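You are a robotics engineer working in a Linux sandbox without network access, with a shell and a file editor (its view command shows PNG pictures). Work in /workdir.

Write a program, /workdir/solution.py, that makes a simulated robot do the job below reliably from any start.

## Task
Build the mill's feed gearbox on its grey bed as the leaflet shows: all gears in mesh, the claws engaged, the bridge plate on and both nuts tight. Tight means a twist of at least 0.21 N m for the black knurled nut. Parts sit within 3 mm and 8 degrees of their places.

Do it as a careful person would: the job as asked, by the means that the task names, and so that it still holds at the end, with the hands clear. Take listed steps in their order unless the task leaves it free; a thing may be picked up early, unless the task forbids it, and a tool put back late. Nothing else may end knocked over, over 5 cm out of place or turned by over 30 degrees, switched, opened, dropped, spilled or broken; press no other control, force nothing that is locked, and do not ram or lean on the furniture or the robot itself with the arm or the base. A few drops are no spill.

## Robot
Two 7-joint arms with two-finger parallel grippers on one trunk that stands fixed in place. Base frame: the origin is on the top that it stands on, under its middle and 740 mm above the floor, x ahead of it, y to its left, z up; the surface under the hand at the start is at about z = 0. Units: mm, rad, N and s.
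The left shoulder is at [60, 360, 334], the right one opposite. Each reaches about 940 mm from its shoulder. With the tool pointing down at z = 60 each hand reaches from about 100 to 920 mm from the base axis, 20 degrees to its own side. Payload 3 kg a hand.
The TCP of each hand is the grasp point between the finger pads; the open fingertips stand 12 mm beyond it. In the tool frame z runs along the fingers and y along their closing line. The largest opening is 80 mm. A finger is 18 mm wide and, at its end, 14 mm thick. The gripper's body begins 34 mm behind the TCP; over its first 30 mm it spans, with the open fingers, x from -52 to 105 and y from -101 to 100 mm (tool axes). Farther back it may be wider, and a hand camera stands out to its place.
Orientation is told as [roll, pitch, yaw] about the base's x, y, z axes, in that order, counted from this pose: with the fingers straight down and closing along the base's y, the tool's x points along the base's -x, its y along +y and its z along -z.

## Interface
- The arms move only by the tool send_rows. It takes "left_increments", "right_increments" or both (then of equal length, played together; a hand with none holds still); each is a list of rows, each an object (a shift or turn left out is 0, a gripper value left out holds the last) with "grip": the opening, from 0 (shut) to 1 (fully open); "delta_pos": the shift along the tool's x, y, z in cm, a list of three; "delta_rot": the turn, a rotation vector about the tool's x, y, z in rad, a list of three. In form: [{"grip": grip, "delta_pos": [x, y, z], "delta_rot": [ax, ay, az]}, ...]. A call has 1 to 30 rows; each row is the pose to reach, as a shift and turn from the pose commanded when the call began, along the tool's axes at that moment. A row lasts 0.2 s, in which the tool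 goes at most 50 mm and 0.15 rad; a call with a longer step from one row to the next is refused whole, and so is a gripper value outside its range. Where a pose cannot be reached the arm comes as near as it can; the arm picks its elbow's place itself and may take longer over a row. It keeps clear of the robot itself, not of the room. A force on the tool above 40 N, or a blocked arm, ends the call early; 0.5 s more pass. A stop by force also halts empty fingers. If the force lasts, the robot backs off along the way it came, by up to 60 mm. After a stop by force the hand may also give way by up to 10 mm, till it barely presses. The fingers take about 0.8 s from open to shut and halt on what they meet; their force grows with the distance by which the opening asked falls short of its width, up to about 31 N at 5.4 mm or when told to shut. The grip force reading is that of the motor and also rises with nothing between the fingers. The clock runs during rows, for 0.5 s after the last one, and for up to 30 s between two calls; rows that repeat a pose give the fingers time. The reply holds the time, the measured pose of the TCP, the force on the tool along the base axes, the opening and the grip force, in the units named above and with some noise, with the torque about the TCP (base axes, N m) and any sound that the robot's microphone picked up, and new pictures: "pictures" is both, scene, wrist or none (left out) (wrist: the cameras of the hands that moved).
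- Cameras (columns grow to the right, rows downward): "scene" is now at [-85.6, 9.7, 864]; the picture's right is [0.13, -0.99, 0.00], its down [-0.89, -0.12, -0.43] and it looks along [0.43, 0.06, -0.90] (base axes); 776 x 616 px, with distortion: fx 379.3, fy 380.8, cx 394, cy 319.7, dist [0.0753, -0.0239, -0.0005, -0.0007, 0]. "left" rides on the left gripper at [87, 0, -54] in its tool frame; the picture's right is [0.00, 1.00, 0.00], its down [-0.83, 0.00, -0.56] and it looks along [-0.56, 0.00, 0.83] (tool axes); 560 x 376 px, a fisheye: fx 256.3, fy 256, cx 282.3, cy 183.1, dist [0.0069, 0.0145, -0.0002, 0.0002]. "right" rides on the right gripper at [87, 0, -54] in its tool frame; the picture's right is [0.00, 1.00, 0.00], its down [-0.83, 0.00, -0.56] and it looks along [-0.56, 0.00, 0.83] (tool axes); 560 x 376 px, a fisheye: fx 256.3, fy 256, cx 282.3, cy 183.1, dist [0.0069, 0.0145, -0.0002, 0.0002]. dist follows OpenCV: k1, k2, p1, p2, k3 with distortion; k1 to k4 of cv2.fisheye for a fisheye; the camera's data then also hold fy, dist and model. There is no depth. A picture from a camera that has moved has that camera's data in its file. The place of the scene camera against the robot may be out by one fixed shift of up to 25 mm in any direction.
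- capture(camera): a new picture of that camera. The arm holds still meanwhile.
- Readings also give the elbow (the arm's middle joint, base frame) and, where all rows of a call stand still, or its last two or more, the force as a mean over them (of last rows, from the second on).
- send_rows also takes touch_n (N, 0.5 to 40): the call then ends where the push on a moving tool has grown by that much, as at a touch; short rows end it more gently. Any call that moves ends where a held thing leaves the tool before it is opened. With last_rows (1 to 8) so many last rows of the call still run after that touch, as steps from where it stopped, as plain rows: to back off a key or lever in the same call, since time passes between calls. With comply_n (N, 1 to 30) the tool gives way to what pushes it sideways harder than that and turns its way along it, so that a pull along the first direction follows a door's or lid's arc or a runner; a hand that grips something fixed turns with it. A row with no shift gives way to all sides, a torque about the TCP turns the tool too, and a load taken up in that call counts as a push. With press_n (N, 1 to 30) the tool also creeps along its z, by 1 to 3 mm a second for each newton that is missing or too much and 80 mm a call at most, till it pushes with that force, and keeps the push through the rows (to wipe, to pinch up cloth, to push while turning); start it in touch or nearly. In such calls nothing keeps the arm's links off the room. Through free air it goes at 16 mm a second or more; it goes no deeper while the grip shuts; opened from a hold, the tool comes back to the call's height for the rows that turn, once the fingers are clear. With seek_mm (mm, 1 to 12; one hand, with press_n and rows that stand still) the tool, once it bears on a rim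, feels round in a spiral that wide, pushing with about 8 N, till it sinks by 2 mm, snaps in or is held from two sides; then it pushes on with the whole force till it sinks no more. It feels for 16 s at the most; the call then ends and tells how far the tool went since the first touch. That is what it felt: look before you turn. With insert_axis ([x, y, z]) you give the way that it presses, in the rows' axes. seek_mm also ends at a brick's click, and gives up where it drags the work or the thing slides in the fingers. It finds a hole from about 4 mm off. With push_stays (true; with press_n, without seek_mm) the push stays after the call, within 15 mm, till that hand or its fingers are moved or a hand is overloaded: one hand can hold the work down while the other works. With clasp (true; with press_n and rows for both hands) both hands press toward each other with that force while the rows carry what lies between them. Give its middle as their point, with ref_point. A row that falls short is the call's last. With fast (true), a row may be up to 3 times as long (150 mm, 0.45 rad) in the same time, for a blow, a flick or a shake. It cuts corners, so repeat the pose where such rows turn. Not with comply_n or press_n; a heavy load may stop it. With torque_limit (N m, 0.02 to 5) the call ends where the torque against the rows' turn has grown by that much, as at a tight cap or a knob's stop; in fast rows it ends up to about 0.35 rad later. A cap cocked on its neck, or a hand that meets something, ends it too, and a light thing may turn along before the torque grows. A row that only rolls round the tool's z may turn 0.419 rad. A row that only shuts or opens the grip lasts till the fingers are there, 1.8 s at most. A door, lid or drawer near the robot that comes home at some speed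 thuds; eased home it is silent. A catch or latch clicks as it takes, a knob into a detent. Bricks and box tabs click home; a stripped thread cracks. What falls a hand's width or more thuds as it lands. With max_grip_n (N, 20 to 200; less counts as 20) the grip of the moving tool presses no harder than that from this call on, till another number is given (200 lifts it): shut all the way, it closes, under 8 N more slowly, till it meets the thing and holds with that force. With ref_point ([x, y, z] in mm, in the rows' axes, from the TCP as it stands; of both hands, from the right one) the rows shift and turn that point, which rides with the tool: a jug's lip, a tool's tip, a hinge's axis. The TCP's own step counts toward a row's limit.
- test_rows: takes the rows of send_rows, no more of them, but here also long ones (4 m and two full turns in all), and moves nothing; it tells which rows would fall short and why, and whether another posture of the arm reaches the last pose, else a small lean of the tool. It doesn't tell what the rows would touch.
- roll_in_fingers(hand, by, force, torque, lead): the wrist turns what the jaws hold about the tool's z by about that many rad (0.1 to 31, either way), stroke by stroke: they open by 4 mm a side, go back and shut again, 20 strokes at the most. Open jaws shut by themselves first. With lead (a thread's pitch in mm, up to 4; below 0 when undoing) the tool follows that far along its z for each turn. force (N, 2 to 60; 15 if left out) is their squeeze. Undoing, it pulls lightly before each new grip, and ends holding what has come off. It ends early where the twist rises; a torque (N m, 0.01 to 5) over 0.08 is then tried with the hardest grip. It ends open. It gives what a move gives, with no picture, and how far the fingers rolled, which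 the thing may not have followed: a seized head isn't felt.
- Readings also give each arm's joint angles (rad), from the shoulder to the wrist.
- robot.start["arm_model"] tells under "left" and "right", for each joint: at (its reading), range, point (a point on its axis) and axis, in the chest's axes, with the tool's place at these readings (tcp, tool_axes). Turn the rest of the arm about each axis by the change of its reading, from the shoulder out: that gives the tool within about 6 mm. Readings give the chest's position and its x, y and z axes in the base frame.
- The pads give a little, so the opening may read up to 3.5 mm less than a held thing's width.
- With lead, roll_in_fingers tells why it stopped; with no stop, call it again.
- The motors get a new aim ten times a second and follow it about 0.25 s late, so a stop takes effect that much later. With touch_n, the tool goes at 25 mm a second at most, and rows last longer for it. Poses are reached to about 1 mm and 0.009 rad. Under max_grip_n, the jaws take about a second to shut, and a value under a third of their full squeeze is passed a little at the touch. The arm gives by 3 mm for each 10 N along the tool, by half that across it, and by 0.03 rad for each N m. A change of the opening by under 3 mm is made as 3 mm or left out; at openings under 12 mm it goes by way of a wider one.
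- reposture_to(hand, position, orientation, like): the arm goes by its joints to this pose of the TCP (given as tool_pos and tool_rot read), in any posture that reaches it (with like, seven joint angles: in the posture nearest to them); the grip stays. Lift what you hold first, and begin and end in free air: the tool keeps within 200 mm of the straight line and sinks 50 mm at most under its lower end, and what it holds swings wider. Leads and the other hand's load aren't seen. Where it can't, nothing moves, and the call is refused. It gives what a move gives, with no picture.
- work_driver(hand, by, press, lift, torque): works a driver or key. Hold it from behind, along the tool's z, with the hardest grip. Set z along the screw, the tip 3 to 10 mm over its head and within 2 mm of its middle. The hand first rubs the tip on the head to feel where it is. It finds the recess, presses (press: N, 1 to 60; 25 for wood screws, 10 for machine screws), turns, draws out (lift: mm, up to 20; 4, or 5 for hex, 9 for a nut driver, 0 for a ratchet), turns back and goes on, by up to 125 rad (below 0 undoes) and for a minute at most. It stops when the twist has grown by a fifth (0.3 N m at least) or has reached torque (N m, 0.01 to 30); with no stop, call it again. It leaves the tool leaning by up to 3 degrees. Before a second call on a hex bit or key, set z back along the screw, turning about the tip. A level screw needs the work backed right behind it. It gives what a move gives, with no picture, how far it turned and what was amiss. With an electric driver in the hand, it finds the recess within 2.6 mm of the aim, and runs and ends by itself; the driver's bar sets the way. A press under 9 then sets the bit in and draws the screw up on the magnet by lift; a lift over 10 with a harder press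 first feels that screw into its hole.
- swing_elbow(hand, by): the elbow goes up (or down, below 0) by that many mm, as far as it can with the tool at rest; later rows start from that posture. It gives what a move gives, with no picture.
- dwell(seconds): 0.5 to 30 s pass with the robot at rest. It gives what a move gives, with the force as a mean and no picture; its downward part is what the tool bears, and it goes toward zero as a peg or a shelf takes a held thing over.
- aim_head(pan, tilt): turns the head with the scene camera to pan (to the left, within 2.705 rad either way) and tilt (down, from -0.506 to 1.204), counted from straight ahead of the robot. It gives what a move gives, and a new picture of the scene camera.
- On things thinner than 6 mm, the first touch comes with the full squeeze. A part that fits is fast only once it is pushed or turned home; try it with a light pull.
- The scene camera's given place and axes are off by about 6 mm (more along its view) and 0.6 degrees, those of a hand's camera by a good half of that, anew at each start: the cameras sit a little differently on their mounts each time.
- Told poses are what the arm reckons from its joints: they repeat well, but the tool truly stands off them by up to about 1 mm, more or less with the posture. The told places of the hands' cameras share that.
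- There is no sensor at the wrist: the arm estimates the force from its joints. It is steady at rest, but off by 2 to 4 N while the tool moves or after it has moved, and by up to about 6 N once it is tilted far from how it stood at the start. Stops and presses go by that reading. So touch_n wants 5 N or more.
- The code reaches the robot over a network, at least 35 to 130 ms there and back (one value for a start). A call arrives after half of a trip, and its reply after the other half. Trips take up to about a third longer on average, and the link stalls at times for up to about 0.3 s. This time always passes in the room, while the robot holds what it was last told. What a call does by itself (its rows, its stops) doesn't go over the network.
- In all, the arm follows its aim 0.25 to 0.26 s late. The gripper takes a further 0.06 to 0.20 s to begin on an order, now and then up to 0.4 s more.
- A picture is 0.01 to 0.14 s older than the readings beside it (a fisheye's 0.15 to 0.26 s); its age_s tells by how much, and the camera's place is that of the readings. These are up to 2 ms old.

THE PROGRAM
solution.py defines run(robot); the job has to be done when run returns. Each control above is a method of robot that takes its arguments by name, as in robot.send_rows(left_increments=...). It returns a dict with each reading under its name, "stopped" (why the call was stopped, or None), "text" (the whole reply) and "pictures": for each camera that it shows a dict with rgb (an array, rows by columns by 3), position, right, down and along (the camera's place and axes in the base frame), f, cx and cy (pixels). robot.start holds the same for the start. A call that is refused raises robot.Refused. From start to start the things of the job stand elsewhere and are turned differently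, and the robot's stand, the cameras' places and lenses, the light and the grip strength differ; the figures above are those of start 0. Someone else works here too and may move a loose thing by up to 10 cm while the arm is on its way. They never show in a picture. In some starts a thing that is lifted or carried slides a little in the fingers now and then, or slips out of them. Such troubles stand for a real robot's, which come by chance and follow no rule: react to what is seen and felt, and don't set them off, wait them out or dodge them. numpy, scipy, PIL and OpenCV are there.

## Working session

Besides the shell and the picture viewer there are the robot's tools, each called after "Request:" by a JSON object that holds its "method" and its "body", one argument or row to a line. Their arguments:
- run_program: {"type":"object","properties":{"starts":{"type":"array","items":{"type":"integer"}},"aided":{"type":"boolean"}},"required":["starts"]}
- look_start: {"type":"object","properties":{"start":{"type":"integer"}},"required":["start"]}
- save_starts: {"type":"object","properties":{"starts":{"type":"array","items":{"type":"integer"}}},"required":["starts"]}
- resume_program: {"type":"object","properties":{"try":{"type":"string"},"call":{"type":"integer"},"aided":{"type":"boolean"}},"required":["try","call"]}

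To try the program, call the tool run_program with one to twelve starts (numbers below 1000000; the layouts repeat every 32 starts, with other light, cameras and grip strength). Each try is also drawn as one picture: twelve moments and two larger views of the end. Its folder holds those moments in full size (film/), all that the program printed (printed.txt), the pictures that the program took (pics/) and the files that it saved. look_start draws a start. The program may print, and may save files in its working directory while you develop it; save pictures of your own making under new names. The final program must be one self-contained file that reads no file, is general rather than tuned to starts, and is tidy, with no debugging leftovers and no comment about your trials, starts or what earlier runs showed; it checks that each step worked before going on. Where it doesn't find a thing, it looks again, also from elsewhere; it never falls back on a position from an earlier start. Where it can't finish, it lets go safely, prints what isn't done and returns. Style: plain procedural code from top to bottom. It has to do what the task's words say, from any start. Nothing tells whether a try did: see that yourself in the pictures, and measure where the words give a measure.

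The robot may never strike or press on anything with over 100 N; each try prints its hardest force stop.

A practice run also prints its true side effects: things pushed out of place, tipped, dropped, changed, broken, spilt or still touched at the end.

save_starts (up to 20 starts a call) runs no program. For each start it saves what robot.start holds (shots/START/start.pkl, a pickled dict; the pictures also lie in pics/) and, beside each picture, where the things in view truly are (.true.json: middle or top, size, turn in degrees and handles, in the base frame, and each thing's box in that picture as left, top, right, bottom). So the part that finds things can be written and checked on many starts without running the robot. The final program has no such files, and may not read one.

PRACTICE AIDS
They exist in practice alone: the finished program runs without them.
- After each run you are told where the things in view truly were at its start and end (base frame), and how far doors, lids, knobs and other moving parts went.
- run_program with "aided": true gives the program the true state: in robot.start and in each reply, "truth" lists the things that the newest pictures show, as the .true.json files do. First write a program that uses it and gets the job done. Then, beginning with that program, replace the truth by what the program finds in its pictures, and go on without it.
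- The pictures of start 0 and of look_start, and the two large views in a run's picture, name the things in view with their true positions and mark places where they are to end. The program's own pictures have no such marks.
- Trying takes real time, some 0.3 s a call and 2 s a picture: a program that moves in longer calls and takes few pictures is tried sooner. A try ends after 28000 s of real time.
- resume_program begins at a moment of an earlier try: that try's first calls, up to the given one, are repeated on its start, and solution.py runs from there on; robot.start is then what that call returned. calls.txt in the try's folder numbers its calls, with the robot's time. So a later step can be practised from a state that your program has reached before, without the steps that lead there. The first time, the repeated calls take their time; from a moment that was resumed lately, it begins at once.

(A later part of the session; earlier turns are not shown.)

Request:
{"method": "run_program", "body": {
  "starts": [0,1,2,3,4,5,6,7,8,9,10,11],
  "aided": true
}}

```text
start 0: the program ran to its end; ended at 34 s after 36 calls; force stops 0; side effects: none; picture: runs/007_start0/film.png
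truly, at the start (base frame, mm): steel axle middle [319.0, 351.0, 44.0], turned -88.0 degrees; flanged bush middle [502.0, 222.0, 24.0], turned -8.0 degrees; steel axle middle [321.0, 311.0, 44.0], turned -88.0 degrees; flanged bush middle [173.0, 123.0, 24.0], turned -66.0 degrees; steel axle middle [322.0, 271.0, 44.0], turned -88.0 degrees; flanged bush middle [94.0, 195.0, 24.0], turned 75.0 degrees; black gear middle [432.0, -227.0, 21.0], turned -122.0 degrees; steel gear middle [469.0, 13.0, 12.0], turned -164.0 degrees; brass gear middle [216.0, -275.0, 12.0], turned 147.0 degrees; short spacer middle [241.0, -96.0, 12.0], turned 103.0 degrees; cream gear middle [357.0, -55.0, 9.0], turned 50.0 degrees; blue pillar middle [417.0, 114.0, 24.0], turned -20.0 degrees; blue pillar middle [375.0, 176.0, 24.0], turned -37.0 degrees; bridge plate middle [503.0, -209.0, 5.0], turned 91.0 degrees; black knurled nut middle [372.0, -221.0, 9.0], turned 86.0 degrees; black knurled nut middle [339.0, -324.0, 9.0], turned -27.0 degrees
truly, at the end (base frame, mm): steel axle middle [319.0, 351.0, 44.0], turned -88.0 degrees; flanged bush middle [502.0, 222.0, 24.0], turned -8.0 degrees; steel axle middle [321.0, 311.0, 44.0], turned -88.0 degrees; flanged bush middle [173.0, 123.0, 24.0], turned -66.0 degrees; steel axle middle [322.0, 271.0, 44.0], turned -88.0 degrees; flanged bush middle [94.0, 195.0, 24.0], turned 75.0 degrees; black gear middle [432.0, -227.0, 21.0], turned -122.0 degrees; steel gear middle [469.0, 13.0, 12.0], turned -164.0 degrees; brass gear middle [216.0, -275.0, 12.0], turned 147.0 degrees; short spacer middle [241.0, -96.0, 12.0], turned 103.0 degrees; cream gear middle [357.0, -55.0, 9.0], turned 50.0 degrees; blue pillar middle [417.0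, 114.0, 24.0], turned -20.0 degrees; blue pillar middle [375.0, 176.0, 24.0], turned -37.0 degrees; bridge plate middle [503.0, -209.0, 5.0], turned 91.0 degrees; black knurled nut middle [372.0, -221.0, 9.0], turned 86.0 degrees; black knurled nut middle [339.0, -324.0, 9.0], turned -27.0 degrees

start 1: the program ran to its end; ended at 39 s after 36 calls; force stops 0; side effects: none; picture: runs/007_start1/film.png
truly, at the start (base frame, mm): steel axle middle [168.0, 245.0, 44.0], turned -91.0 degrees; flanged bush middle [425.0, 330.0, 24.0], turned -86.0 degrees; steel axle middle [168.0, 205.0, 44.0], turned -91.0 degrees; flanged bush middle [184.0, -18.0, 24.0], turned 21.0 degrees; steel axle middle [167.0, 165.0, 44.0], turned -91.0 degrees; flanged bush middle [359.0, 268.0, 24.0], turned -124.0 degrees; black gear middle [455.0, 34.0, 21.0], turned -45.0 degrees; steel gear middle [404.0, -373.0, 12.0], turned 1.0 degrees; brass gear middle [110.0, -229.0, 12.0], turned -170.0 degrees; short spacer middle [220.0, -228.0, 12.0], turned -126.0 degrees; cream gear middle [473.0, -262.0, 9.0], turned -100.0 degrees; blue pillar middle [434.0, -51.0, 24.0], turned 43.0 degrees; blue pillar middle [253.0, 154.0, 24.0], turned 173.0 degrees; bridge plate middle [354.0, -166.0, 5.0], turned -85.0 degrees; black knurled nut middle [179.0, 65.0, 9.0], turned 70.0 degrees; black knurled nut middle [453.0, 154.0, 9.0], turned -61.0 degrees
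truly, at the end (base frame, mm): steel axle middle [168.0, 245.0, 44.0], turned -91.0 degrees; flanged bush middle [425.0, 330.0, 24.0], turned -86.0 degrees; steel axle middle [168.0, 205.0, 44.0], turned -91.0 degrees; flanged bush middle [184.0, -18.0, 24.0], turned 21.0 degrees; steel axle middle [167.0, 165.0, 44.0], turned -91.0 degrees; flanged bush middle [359.0, 268.0, 24.0], turned -124.0 degrees; black gear middle [455.0, 34.0, 21.0], turned -45.0 degrees; steel gear middle [404.0, -373.0, 12.0], turned 1.0 degrees; brass gear middle [110.0, -229.0, 12.0], turned -170.0 degrees; short spacer middle [220.0, -228.0, 12.0], turned -126.0 degrees; cream gear middle [473.0, -262.0, 9.0], turned -100.0 degrees; blue pillar middle [434.0, -51.0, 24.0], turned 43.0 degrees; blue pillar middle [253.0, 154.0, 24.0], turned 173.0 degrees; bridge plate middle [354.0, -166.0, 5.0], turned -85.0 degrees; black knurled nut middle [179.0, 65.0, 9.0], turned 70.0 degrees; black knurled nut middle [453.0, 154.0, 9.0], turned -61.0 degrees

start 2: the program ran to its end; ended at 39 s after 36 calls; force stops 0; side effects: none; picture: runs/007_start2/film.png
truly, at the start (base frame, mm): steel axle middle [354.0, 318.0, 44.0], turned -92.0 degrees; flanged bush middle [440.0, 203.0, 24.0], turned 65.0 degrees; steel axle middle [353.0, 278.0, 44.0], turned -92.0 degrees; flanged bush middle [499.0, 366.0, 24.0], turned -110.0 degrees; steel axle middle [351.0, 238.0, 44.0], turned -92.0 degrees; flanged bush middle [85.0, 93.0, 24.0], turned -113.0 degrees; black gear middle [206.0, -276.0, 21.0], turned 156.0 degrees; steel gear middle [43.0, -199.0, 12.0], turned 62.0 degrees; brass gear middle [317.0, -244.0, 12.0], turned 35.0 degrees; short spacer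 middle [382.0, -329.0, 12.0], turned -17.0 degrees; cream gear middle [118.0, 24.0, 9.0], turned 95.0 degrees; blue pillar middle [519.0, 263.0, 24.0], turned 81.0 degrees; blue pillar middle [231.0, 358.0, 24.0], turned 17.0 degrees; bridge plate middle [419.0, -54.0, 5.0], turned -73.0 degrees; black knurled nut middle [330.0, 8.0, 9.0], turned 102.0 degrees; black knurled nut middle [406.0, -250.0, 9.0], turned 153.0 degrees
truly, at the end (base frame, mm): steel axle middle [354.0, 318.0, 44.0], turned -92.0 degrees; flanged bush middle [440.0, 203.0, 24.0], turned 65.0 degrees; steel axle middle [353.0, 278.0, 44.0], turned -92.0 degrees; flanged bush middle [499.0, 366.0, 24.0], turned -110.0 degrees; steel axle middle [351.0, 238.0, 44.0], turned -92.0 degrees; flanged bush middle [85.0, 93.0, 24.0], turned -113.0 degrees; black gear middle [206.0, -276.0, 21.0], turned 156.0 degrees; steel gear middle [43.0, -199.0, 12.0], turned 62.0 degrees; brass gear middle [317.0, -244.0, 12.0], turned 35.0 degrees; short spacer middle [382.0, -329.0, 12.0], turned -17.0 degrees; cream gear middle [118.0, 24.0, 9.0], turned 95.0 degrees; blue pillar middle [519.0, 263.0, 24.0], turned 81.0 degrees; blue pillar middle [231.0, 358.0, 24.0], turned 17.0 degrees; bridge plate middle [419.0, -54.0, 5.0], turned -73.0 degrees; black knurled nut middle [330.0, 8.0, 9.0], turned 102.0 degrees; black knurled nut middle [406.0, -250.0, 9.0], turned 153.0 degrees

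start 3: the program ran to its end; ended at 38 s after 36 calls; force stops 0; side effects: none; picture: runs/007_start3/film.png
truly, at the start (base frame, mm): steel axle middle [277.0, 227.0, 44.0], turned -53.0 degrees; flanged bush middle [445.0, 179.0, 24.0], turned -19.0 degrees; steel axle middle [301.0, 195.0, 44.0], turned -53.0 degrees; flanged bush middle [526.0, 245.0, 24.0], turned 19.0 degrees; steel axle middle [325.0, 163.0, 44.0], turned -53.0 degrees; flanged bush middle [340.0, 352.0, 24.0], turned 47.0 degrees; black gear middle [349.0, -218.0, 21.0], turned 168.0 degrees; steel gear middle [166.0, 33.0, 12.0], turned 47.0 degrees; brass gear middle [393.0, -290.0, 12.0], turned 123.0 degrees; short spacer middle [338.0, -20.0, 12.0], turned -56.0 degrees; cream gear middle [121.0, -145.0, 9.0], turned -121.0 degrees; blue pillar middle [133.0, 203.0, 24.0], turned 66.0 degrees; blue pillar middle [445.0, -192.0, 24.0], turned 85.0 degrees; bridge plate middle [397.0, -26.0, 5.0], turned -85.0 degrees; black knurled nut middle [338.0, -139.0, 9.0], turned 84.0 degrees; black knurled nut middle [344.0, -432.0, 9.0], turned 108.0 degrees
truly, at the end (base frame, mm): steel axle middle [277.0, 227.0, 44.0], turned -53.0 degrees; flanged bush middle [445.0, 179.0, 24.0], turned -19.0 degrees; steel axle middle [301.0, 195.0, 44.0], turned -53.0 degrees; flanged bush middle [526.0, 245.0, 24.0], turned 19.0 degrees; steel axle middle [325.0, 163.0, 44.0], turned -53.0 degrees; flanged bush middle [340.0, 352.0, 24.0], turned 47.0 degrees; black gear middle [349.0, -218.0, 21.0], turned 168.0 degrees; steel gear middle [166.0, 33.0, 12.0], turned 47.0 degrees; brass gear middle [393.0, -290.0, 12.0], turned 123.0 degrees; short spacer middle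 [338.0, -20.0, 12.0], turned -56.0 degrees; cream gear middle [121.0, -145.0, 9.0], turned -121.0 degrees; blue pillar middle [133.0, 203.0, 24.0], turned 66.0 degrees; blue pillar middle [445.0, -192.0, 24.0], turned 85.0 degrees; bridge plate middle [397.0, -26.0, 5.0], turned -85.0 degrees; black knurled nut middle [338.0, -139.0, 9.0], turned 84.0 degrees; black knurled nut middle [344.0, -432.0, 9.0], turned 108.0 degrees

start 4: the program ran to its end; ended at 40 s after 36 calls; force stops 0; side effects: none; picture: runs/007_start4/film.png
truly, at the start (base frame, mm): steel axle middle [183.0, 246.0, 44.0], turned -79.0 degrees; flanged bush middle [420.0, 184.0, 24.0], turned 118.0 degrees; steel axle middle [191.0, 207.0, 44.0], turned -79.0 degrees; flanged bush middle [258.0, 154.0, 24.0], turned -72.0 degrees; steel axle middle [198.0, 168.0, 44.0], turned -79.0 degrees; flanged bush middle [431.0, -178.0, 24.0], turned 34.0 degrees; black gear middle [231.0, -307.0, 21.0], turned 16.0 degrees; steel gear middle [324.0, -283.0, 12.0], turned 37.0 degrees; brass gear middle [456.0, -259.0, 12.0], turned -166.0 degrees; short spacer middle [412.0, -434.0, 12.0], turned 166.0 degrees; cream gear middle [78.0, -182.0, 9.0], turned 93.0 degrees; blue pillar middle [433.0, 124.0, 24.0], turned -81.0 degrees; blue pillar middle [492.0, 161.0, 24.0], turned 50.0 degrees; bridge plate middle [340.0, -57.0, 5.0], turned -92.0 degrees; black knurled nut middle [346.0, 176.0, 9.0], turned 113.0 degrees; black knurled nut middle [138.0, -52.0, 9.0], turned -129.0 degrees
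truly, at the end (base frame, mm): steel axle middle [183.0, 246.0, 44.0], turned -79.0 degrees; flanged bush middle [420.0, 184.0, 24.0], turned 118.0 degrees; steel axle middle [191.0, 207.0, 44.0], turned -79.0 degrees; flanged bush middle [258.0, 154.0, 24.0], turned -72.0 degrees; steel axle middle [198.0, 168.0, 44.0], turned -79.0 degrees; flanged bush middle [431.0, -178.0, 24.0], turned 34.0 degrees; black gear middle [231.0, -307.0, 21.0], turned 16.0 degrees; steel gear middle [324.0, -283.0, 12.0], turned 37.0 degrees; brass gear middle [456.0, -259.0, 12.0], turned -166.0 degrees; short spacer middle [412.0, -434.0, 12.0], turned 166.0 degrees; cream gear middle [78.0, -182.0, 9.0], turned 93.0 degrees; blue pillar middle [433.0, 124.0, 24.0], turned -81.0 degrees; blue pillar middle [492.0, 161.0, 24.0], turned 50.0 degrees; bridge plate middle [340.0, -57.0, 5.0], turned -92.0 degrees; black knurled nut middle [346.0, 176.0, 9.0], turned 113.0 degrees; black knurled nut middle [138.0, -52.0, 9.0], turned -129.0 degrees

start 5: the program ran to its end; ended at 39 s after 36 calls; force stops 0; side effects: none; picture: runs/007_start5/film.png
truly, at the start (base frame, mm): steel axle middle [291.0, 241.0, 44.0], turned -113.0 degrees; flanged bush middle [504.0, 44.0, 24.0], turned -7.0 degrees; steel axle middle [275.0, 204.0, 44.0], turned -113.0 degrees; flanged bush middle [406.0, 245.0, 24.0], turned 73.0 degrees; steel axle middle [260.0, 167.0, 44.0], turned -113.0 degrees; flanged bush middle [367.0, 381.0, 24.0], turned 87.0 degrees; black gear middle [417.0, -128.0, 21.0], turned -88.0 degrees; steel gear middle [168.0, -223.0, 12.0], turned -153.0 degrees; brass gear middle [196.0, -340.0, 12.0], turned -21.0 degrees; short spacer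 middle [517.0, -331.0, 12.0], turned -153.0 degrees; cream gear middle [316.0, -363.0, 9.0], turned -74.0 degrees; blue pillar middle [89.0, -22.0, 24.0], turned -93.0 degrees; blue pillar middle [143.0, 197.0, 24.0], turned -84.0 degrees; bridge plate middle [341.0, -51.0, 5.0], turned -89.0 degrees; black knurled nut middle [301.0, -248.0, 9.0], turned -93.0 degrees; black knurled nut middle [184.0, 9.0, 9.0], turned -93.0 degrees
truly, at the end (base frame, mm): steel axle middle [291.0, 241.0, 44.0], turned -113.0 degrees; flanged bush middle [504.0, 44.0, 24.0], turned -7.0 degrees; steel axle middle [275.0, 204.0, 44.0], turned -113.0 degrees; flanged bush middle [406.0, 245.0, 24.0], turned 73.0 degrees; steel axle middle [260.0, 167.0, 44.0], turned -113.0 degrees; flanged bush middle [367.0, 381.0, 24.0], turned 87.0 degrees; black gear middle [417.0, -128.0, 21.0], turned -88.0 degrees; steel gear middle [168.0, -223.0, 12.0], turned -153.0 degrees; brass gear middle [196.0, -340.0, 12.0], turned -21.0 degrees; short spacer middle [517.0, -331.0, 12.0], turned -153.0 degrees; cream gear middle [316.0, -363.0, 9.0], turned -74.0 degrees; blue pillar middle [89.0, -22.0, 24.0], turned -93.0 degrees; blue pillar middle [143.0, 197.0, 24.0], turned -84.0 degrees; bridge plate middle [341.0, -51.0, 5.0], turned -89.0 degrees; black knurled nut middle [301.0, -248.0, 9.0], turned -93.0 degrees; black knurled nut middle [184.0, 9.0, 9.0], turned -93.0 degrees

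start 6: the program ran to its end; ended at 36 s after 36 calls; force stops 0; side effects: none; picture: runs/007_start6/film.png
truly, at the start (base frame, mm): steel axle middle [213.0, 327.0, 44.0], turned -84.0 degrees; flanged bush middle [381.0, 418.0, 24.0], turned -73.0 degrees; steel axle middle [218.0, 287.0, 44.0], turned -84.0 degrees; flanged bush middle [475.0, 252.0, 24.0], turned -152.0 degrees; steel axle middle [222.0, 247.0, 44.0], turned -84.0 degrees; flanged bush middle [381.0, 293.0, 24.0], turned -146.0 degrees; black gear middle [186.0, -171.0, 21.0], turned -60.0 degrees; steel gear middle [327.0, -137.0, 12.0], turned 35.0 degrees; brass gear middle [254.0, -256.0, 12.0], turned 13.0 degrees; short spacer middle [180.0, -77.0, 12.0], turned 179.0 degrees; cream gear middle [447.0, -79.0, 9.0], turned 63.0 degrees; blue pillar middle [321.0, 311.0, 24.0], turned 147.0 degrees; bridge plate middle [383.0, 108.0, 5.0], turned -88.0 degrees; black knurled nut middle [457.0, 105.0, 9.0], turned -160.0 degrees; black knurled nut middle [175.0, 25.0, 9.0], turned 112.0 degrees; gearbox leaflet middle [631.0, 47.0, 133.0], turned -89.0 degrees
truly, at the end (base frame, mm): steel axle middle [213.0, 327.0, 44.0], turned -84.0 degrees; flanged bush middle [381.0, 418.0, 24.0], turned -73.0 degrees; flanged bush middle [475.0, 252.0, 24.0], turned -152.0 degrees; flanged bush middle [381.0, 293.0, 24.0], turned -146.0 degrees; steel gear middle [327.0, -137.0, 12.0], turned 35.0 degrees; brass gear middle [254.0, -256.0, 12.0], turned 13.0 degrees; cream gear middle [447.0, -79.0, 9.0], turned 63.0 degrees; blue pillar middle [321.0, 311.0, 24.0], turned 147.0 degrees; bridge plate middle [383.0, 108.0, 5.0], turned -88.0 degrees; black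 knurled nut middle [457.0, 105.0, 9.0], turned -160.0 degrees; brass thumb nut middle [437.0, 735.0, 9.0], turned 90.0 degrees; brass thumb nut middle [367.0, 735.0, 9.0], turned 90.0 degrees; red handwheel middle [402.0, -440.0, 34.0], turned -90.0 degrees; handwheel leaflet middle [631.0, -630.0, 133.0], turned -90.0 degrees; thick washer middle [302.0, 728.0, 3.0], turned -90.0 degrees; brass washer middle [402.0, -580.0, 3.0], turned -90.0 degrees

start 7: the program ran to its end; ended at 38 s after 36 calls; force stops 0; side effects: none; picture: runs/007_start7/film.png
truly, at the start (base frame, mm): steel axle middle [55.0, 219.0, 44.0], turned -66.0 degrees; flanged bush middle [120.0, 68.0, 24.0], turned 8.0 degrees; steel axle middle [71.0, 182.0, 44.0], turned -66.0 degrees; flanged bush middle [281.0, 54.0, 24.0], turned -12.0 degrees; steel axle middle [88.0, 146.0, 44.0], turned -66.0 degrees; flanged bush middle [439.0, 152.0, 24.0], turned -69.0 degrees; black gear middle [445.0, -274.0, 21.0], turned 80.0 degrees; steel gear middle [236.0, -311.0, 12.0], turned -35.0 degrees; brass gear middle [119.0, -109.0, 12.0], turned -153.0 degrees; short spacer middle [432.0, -89.0, 12.0], turned 80.0 degrees; cream gear middle [396.0, -186.0, 9.0], turned -74.0 degrees; blue pillar middle [376.0, 243.0, 24.0], turned 96.0 degrees; blue pillar middle [253.0, 300.0, 24.0], turned 77.0 degrees; bridge plate middle [336.0, 31.0, 5.0], turned -92.0 degrees; black knurled nut middle [245.0, 250.0, 9.0], turned 119.0 degrees; black knurled nut middle [159.0, -210.0, 9.0], turned 159.0 degrees
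truly, at the end (base frame, mm): steel axle middle [55.0, 219.0, 44.0], turned -66.0 degrees; flanged bush middle [120.0, 68.0, 24.0], turned 8.0 degrees; steel axle middle [71.0, 182.0, 44.0], turned -66.0 degrees; flanged bush middle [281.0, 54.0, 24.0], turned -12.0 degrees; steel axle middle [88.0, 146.0, 44.0], turned -66.0 degrees; flanged bush middle [439.0, 152.0, 24.0], turned -69.0 degrees; black gear middle [445.0, -274.0, 21.0], turned 80.0 degrees; steel gear middle [236.0, -311.0, 12.0], turned -35.0 degrees; brass gear middle [119.0, -109.0, 12.0], turned -153.0 degrees; short spacer middle [432.0, -89.0, 12.0], turned 80.0 degrees; cream gear middle [396.0, -186.0, 9.0], turned -74.0 degrees; blue pillar middle [376.0, 243.0, 24.0], turned 96.0 degrees; blue pillar middle [253.0, 300.0, 24.0], turned 77.0 degrees; bridge plate middle [336.0, 31.0, 5.0], turned -92.0 degrees; black knurled nut middle [245.0, 250.0, 9.0], turned 119.0 degrees; black knurled nut middle [159.0, -210.0, 9.0], turned 159.0 degrees

start 8: the program ran to its end; ended at 38 s after 36 calls; force stops 0; side effects: none; picture: runs/007_start8/film.png
truly, at the start (base frame, mm): steel axle middle [245.0, 212.0, 44.0], turned -74.0 degrees; flanged bush middle [407.0, 309.0, 24.0], turned 87.0 degrees; steel axle middle [256.0, 173.0, 44.0], turned -74.0 degrees; flanged bush middle [344.0, -40.0, 24.0], turned 12.0 degrees; steel axle middle [267.0, 135.0, 44.0], turned -74.0 degrees; flanged bush middle [348.0, 39.0, 24.0], turned -84.0 degrees; black gear middle [205.0, -295.0, 21.0], turned 140.0 degrees; steel gear middle [468.0, -334.0, 12.0], turned -59.0 degrees; brass gear middle [310.0, -295.0, 12.0], turned 65.0 degrees; short spacer middle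 [207.0, 12.0, 12.0], turned 64.0 degrees; cream gear middle [443.0, -211.0, 9.0], turned -52.0 degrees; blue pillar middle [111.0, 93.0, 24.0], turned -34.0 degrees; blue pillar middle [426.0, 195.0, 24.0], turned 22.0 degrees; bridge plate middle [429.0, -13.0, 5.0], turned -101.0 degrees; black knurled nut middle [95.0, 9.0, 9.0], turned 117.0 degrees; black knurled nut middle [142.0, -92.0, 9.0], turned 92.0 degrees
truly, at the end (base frame, mm): steel axle middle [245.0, 212.0, 44.0], turned -74.0 degrees; flanged bush middle [407.0, 309.0, 24.0], turned 87.0 degrees; steel axle middle [256.0, 173.0, 44.0], turned -74.0 degrees; flanged bush middle [344.0, -40.0, 24.0], turned 12.0 degrees; steel axle middle [267.0, 135.0, 44.0], turned -74.0 degrees; flanged bush middle [348.0, 39.0, 24.0], turned -84.0 degrees; black gear middle [205.0, -295.0, 21.0], turned 140.0 degrees; steel gear middle [468.0, -334.0, 12.0], turned -59.0 degrees; brass gear middle [310.0, -295.0, 12.0], turned 65.0 degrees; short spacer middle [207.0, 12.0, 12.0], turned 64.0 degrees; cream gear middle [443.0, -211.0, 9.0], turned -52.0 degrees; blue pillar middle [111.0, 93.0, 24.0], turned -34.0 degrees; blue pillar middle [426.0, 195.0, 24.0], turned 22.0 degrees; bridge plate middle [429.0, -13.0, 5.0], turned -101.0 degrees; black knurled nut middle [95.0, 9.0, 9.0], turned 117.0 degrees; black knurled nut middle [142.0, -92.0, 9.0], turned 92.0 degrees

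start 9: the program ran to its end; ended at 40 s after 36 calls; force stops 0; side effects: none; picture: runs/007_start9/film.png
truly, at the start (base frame, mm): steel axle middle [228.0, 281.0, 44.0], turned -105.0 degrees; flanged bush middle [110.0, 211.0, 24.0], turned 157.0 degrees; steel axle middle [218.0, 242.0, 44.0], turned -105.0 degrees; flanged bush middle [384.0, 293.0, 24.0], turned 147.0 degrees; steel axle middle [207.0, 204.0, 44.0], turned -105.0 degrees; flanged bush middle [364.0, 379.0, 24.0], turned 77.0 degrees; black gear middle [191.0, 103.0, 21.0], turned -172.0 degrees; steel gear middle [331.0, -199.0, 12.0], turned 98.0 degrees; brass gear middle [128.0, -217.0, 12.0], turned -163.0 degrees; short spacer middle [179.0, -45.0, 12.0], turned -112.0 degrees; cream gear middle [462.0, -220.0, 9.0], turned 5.0 degrees; blue pillar middle [541.0, 319.0, 24.0], turned 75.0 degrees; blue pillar middle [359.0, -77.0, 24.0], turned -32.0 degrees; bridge plate middle [460.0, 0.0, 5.0], turned -107.0 degrees; black knurled nut middle [364.0, 123.0, 9.0], turned -169.0 degrees; black knurled nut middle [360.0, 208.0, 9.0], turned -118.0 degrees
truly, at the end (base frame, mm): steel axle middle [228.0, 281.0, 44.0], turned -105.0 degrees; flanged bush middle [110.0, 211.0, 24.0], turned 157.0 degrees; steel axle middle [218.0, 242.0, 44.0], turned -105.0 degrees; flanged bush middle [384.0, 293.0, 24.0], turned 147.0 degrees; steel axle middle [207.0, 204.0, 44.0], turned -105.0 degrees; flanged bush middle [364.0, 379.0, 24.0], turned 77.0 degrees; black gear middle [191.0, 103.0, 21.0], turned -172.0 degrees; steel gear middle [331.0, -199.0, 12.0], turned 98.0 degrees; brass gear middle [128.0, -217.0, 12.0], turned -163.0 degrees; short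 spacer middle [179.0, -45.0, 12.0], turned -112.0 degrees; cream gear middle [462.0, -220.0, 9.0], turned 5.0 degrees; blue pillar middle [541.0, 319.0, 24.0], turned 75.0 degrees; blue pillar middle [359.0, -77.0, 24.0], turned -32.0 degrees; bridge plate middle [460.0, 0.0, 5.0], turned -107.0 degrees; black knurled nut middle [364.0, 123.0, 9.0], turned -169.0 degrees; black knurled nut middle [360.0, 208.0, 9.0], turned -118.0 degrees

start 10: the program ran to its end; ended at 40 s after 36 calls; force stops 0; side effects: none; picture: runs/007_start10/film.png
truly, at the start (base frame, mm): steel axle middle [267.0, 214.0, 44.0], turned -113.0 degrees; flanged bush middle [336.0, -23.0, 24.0], turned -61.0 degrees; steel axle middle [251.0, 178.0, 44.0], turned -113.0 degrees; flanged bush middle [168.0, 132.0, 24.0], turned 55.0 degrees; steel axle middle [235.0, 141.0, 44.0], turned -113.0 degrees; flanged bush middle [391.0, 185.0, 24.0], turned -151.0 degrees; black gear middle [115.0, -57.0, 21.0], turned -157.0 degrees; steel gear middle [295.0, -242.0, 12.0], turned -107.0 degrees; brass gear middle [478.0, -137.0, 12.0], turned 172.0 degrees; short spacer middle [407.0, -340.0, 12.0], turned -166.0 degrees; cream gear middle [442.0, -253.0, 9.0], turned -39.0 degrees; blue pillar middle [95.0, 53.0, 24.0], turned 177.0 degrees; blue pillar middle [442.0, 184.0, 24.0], turned 101.0 degrees; bridge plate middle [402.0, -21.0, 5.0], turned -87.0 degrees; black knurled nut middle [419.0, 271.0, 9.0], turned 97.0 degrees; black knurled nut middle [481.0, -27.0, 9.0], turned -78.0 degrees
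truly, at the end (base frame, mm): steel axle middle [267.0, 214.0, 44.0], turned -113.0 degrees; flanged bush middle [336.0, -23.0, 24.0], turned -61.0 degrees; steel axle middle [251.0, 178.0, 44.0], turned -113.0 degrees; flanged bush middle [168.0, 132.0, 24.0], turned 55.0 degrees; steel axle middle [235.0, 141.0, 44.0], turned -113.0 degrees; flanged bush middle [391.0, 185.0, 24.0], turned -151.0 degrees; black gear middle [115.0, -57.0, 21.0], turned -157.0 degrees; steel gear middle [295.0, -242.0, 12.0], turned -107.0 degrees; brass gear middle [478.0, -137.0, 12.0], turned 172.0 degrees; short spacer middle [407.0, -340.0, 12.0], turned -166.0 degrees; cream gear middle [442.0, -253.0, 9.0], turned -39.0 degrees; blue pillar middle [95.0, 53.0, 24.0], turned 177.0 degrees; blue pillar middle [442.0, 184.0, 24.0], turned 101.0 degrees; bridge plate middle [402.0, -21.0, 5.0], turned -87.0 degrees; black knurled nut middle [419.0, 271.0, 9.0], turned 97.0 degrees; black knurled nut middle [481.0, -27.0, 9.0], turned -78.0 degrees

start 11: the program ran to its end; ended at 36 s after 36 calls; force stops 0; side effects: none; picture: runs/007_start11/film.png
truly, at the start (base frame, mm): steel axle middle [233.0, 348.0, 44.0], turned -93.0 degrees; flanged bush middle [36.0, 154.0, 24.0], turned -89.0 degrees; steel axle middle [231.0, 308.0, 44.0], turned -93.0 degrees; flanged bush middle [176.0, 72.0, 24.0], turned 40.0 degrees; steel axle middle [229.0, 268.0, 44.0], turned -93.0 degrees; flanged bush middle [117.0, 170.0, 24.0], turned 167.0 degrees; black gear middle [402.0, -66.0, 21.0], turned -20.0 degrees; steel gear middle [315.0, -170.0, 12.0], turned 32.0 degrees; brass gear middle [140.0, -157.0, 12.0], turned -172.0 degrees; short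 spacer middle [211.0, -161.0, 12.0], turned -38.0 degrees; cream gear middle [461.0, -216.0, 9.0], turned -66.0 degrees; blue pillar middle [311.0, 308.0, 24.0], turned -9.0 degrees; blue pillar middle [321.0, -45.0, 24.0], turned 158.0 degrees; bridge plate middle [375.0, 117.0, 5.0], turned -98.0 degrees; black knurled nut middle [297.0, 247.0, 9.0], turned -130.0 degrees; black knurled nut middle [439.0, 138.0, 9.0], turned 88.0 degrees
truly, at the end (base frame, mm): steel axle middle [233.0, 348.0, 44.0], turned -93.0 degrees; flanged bush middle [36.0, 154.0, 24.0], turned -89.0 degrees; steel axle middle [231.0, 308.0, 44.0], turned -93.0 degrees; flanged bush middle [176.0, 72.0, 24.0], turned 40.0 degrees; steel axle middle [229.0, 268.0, 44.0], turned -93.0 degrees; flanged bush middle [117.0, 170.0, 24.0], turned 167.0 degrees; black gear middle [402.0, -66.0, 21.0], turned -20.0 degrees; steel gear middle [315.0, -170.0, 12.0], turned 32.0 degrees; brass gear middle [140.0, -157.0, 12.0], turned -172.0 degrees; short spacer middle [211.0, -161.0, 12.0], turned -38.0 degrees; cream gear middle [461.0, -216.0, 9.0], turned -66.0 degrees; blue pillar middle [311.0, 308.0, 24.0], turned -9.0 degrees; blue pillar middle [321.0, -45.0, 24.0], turned 158.0 degrees; bridge plate middle [375.0, 117.0, 5.0], turned -98.0 degrees; black knurled nut middle [297.0, 247.0, 9.0], turned -130.0 degrees; black knurled nut middle [439.0, 138.0, 9.0], turned 88.0 degrees
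```

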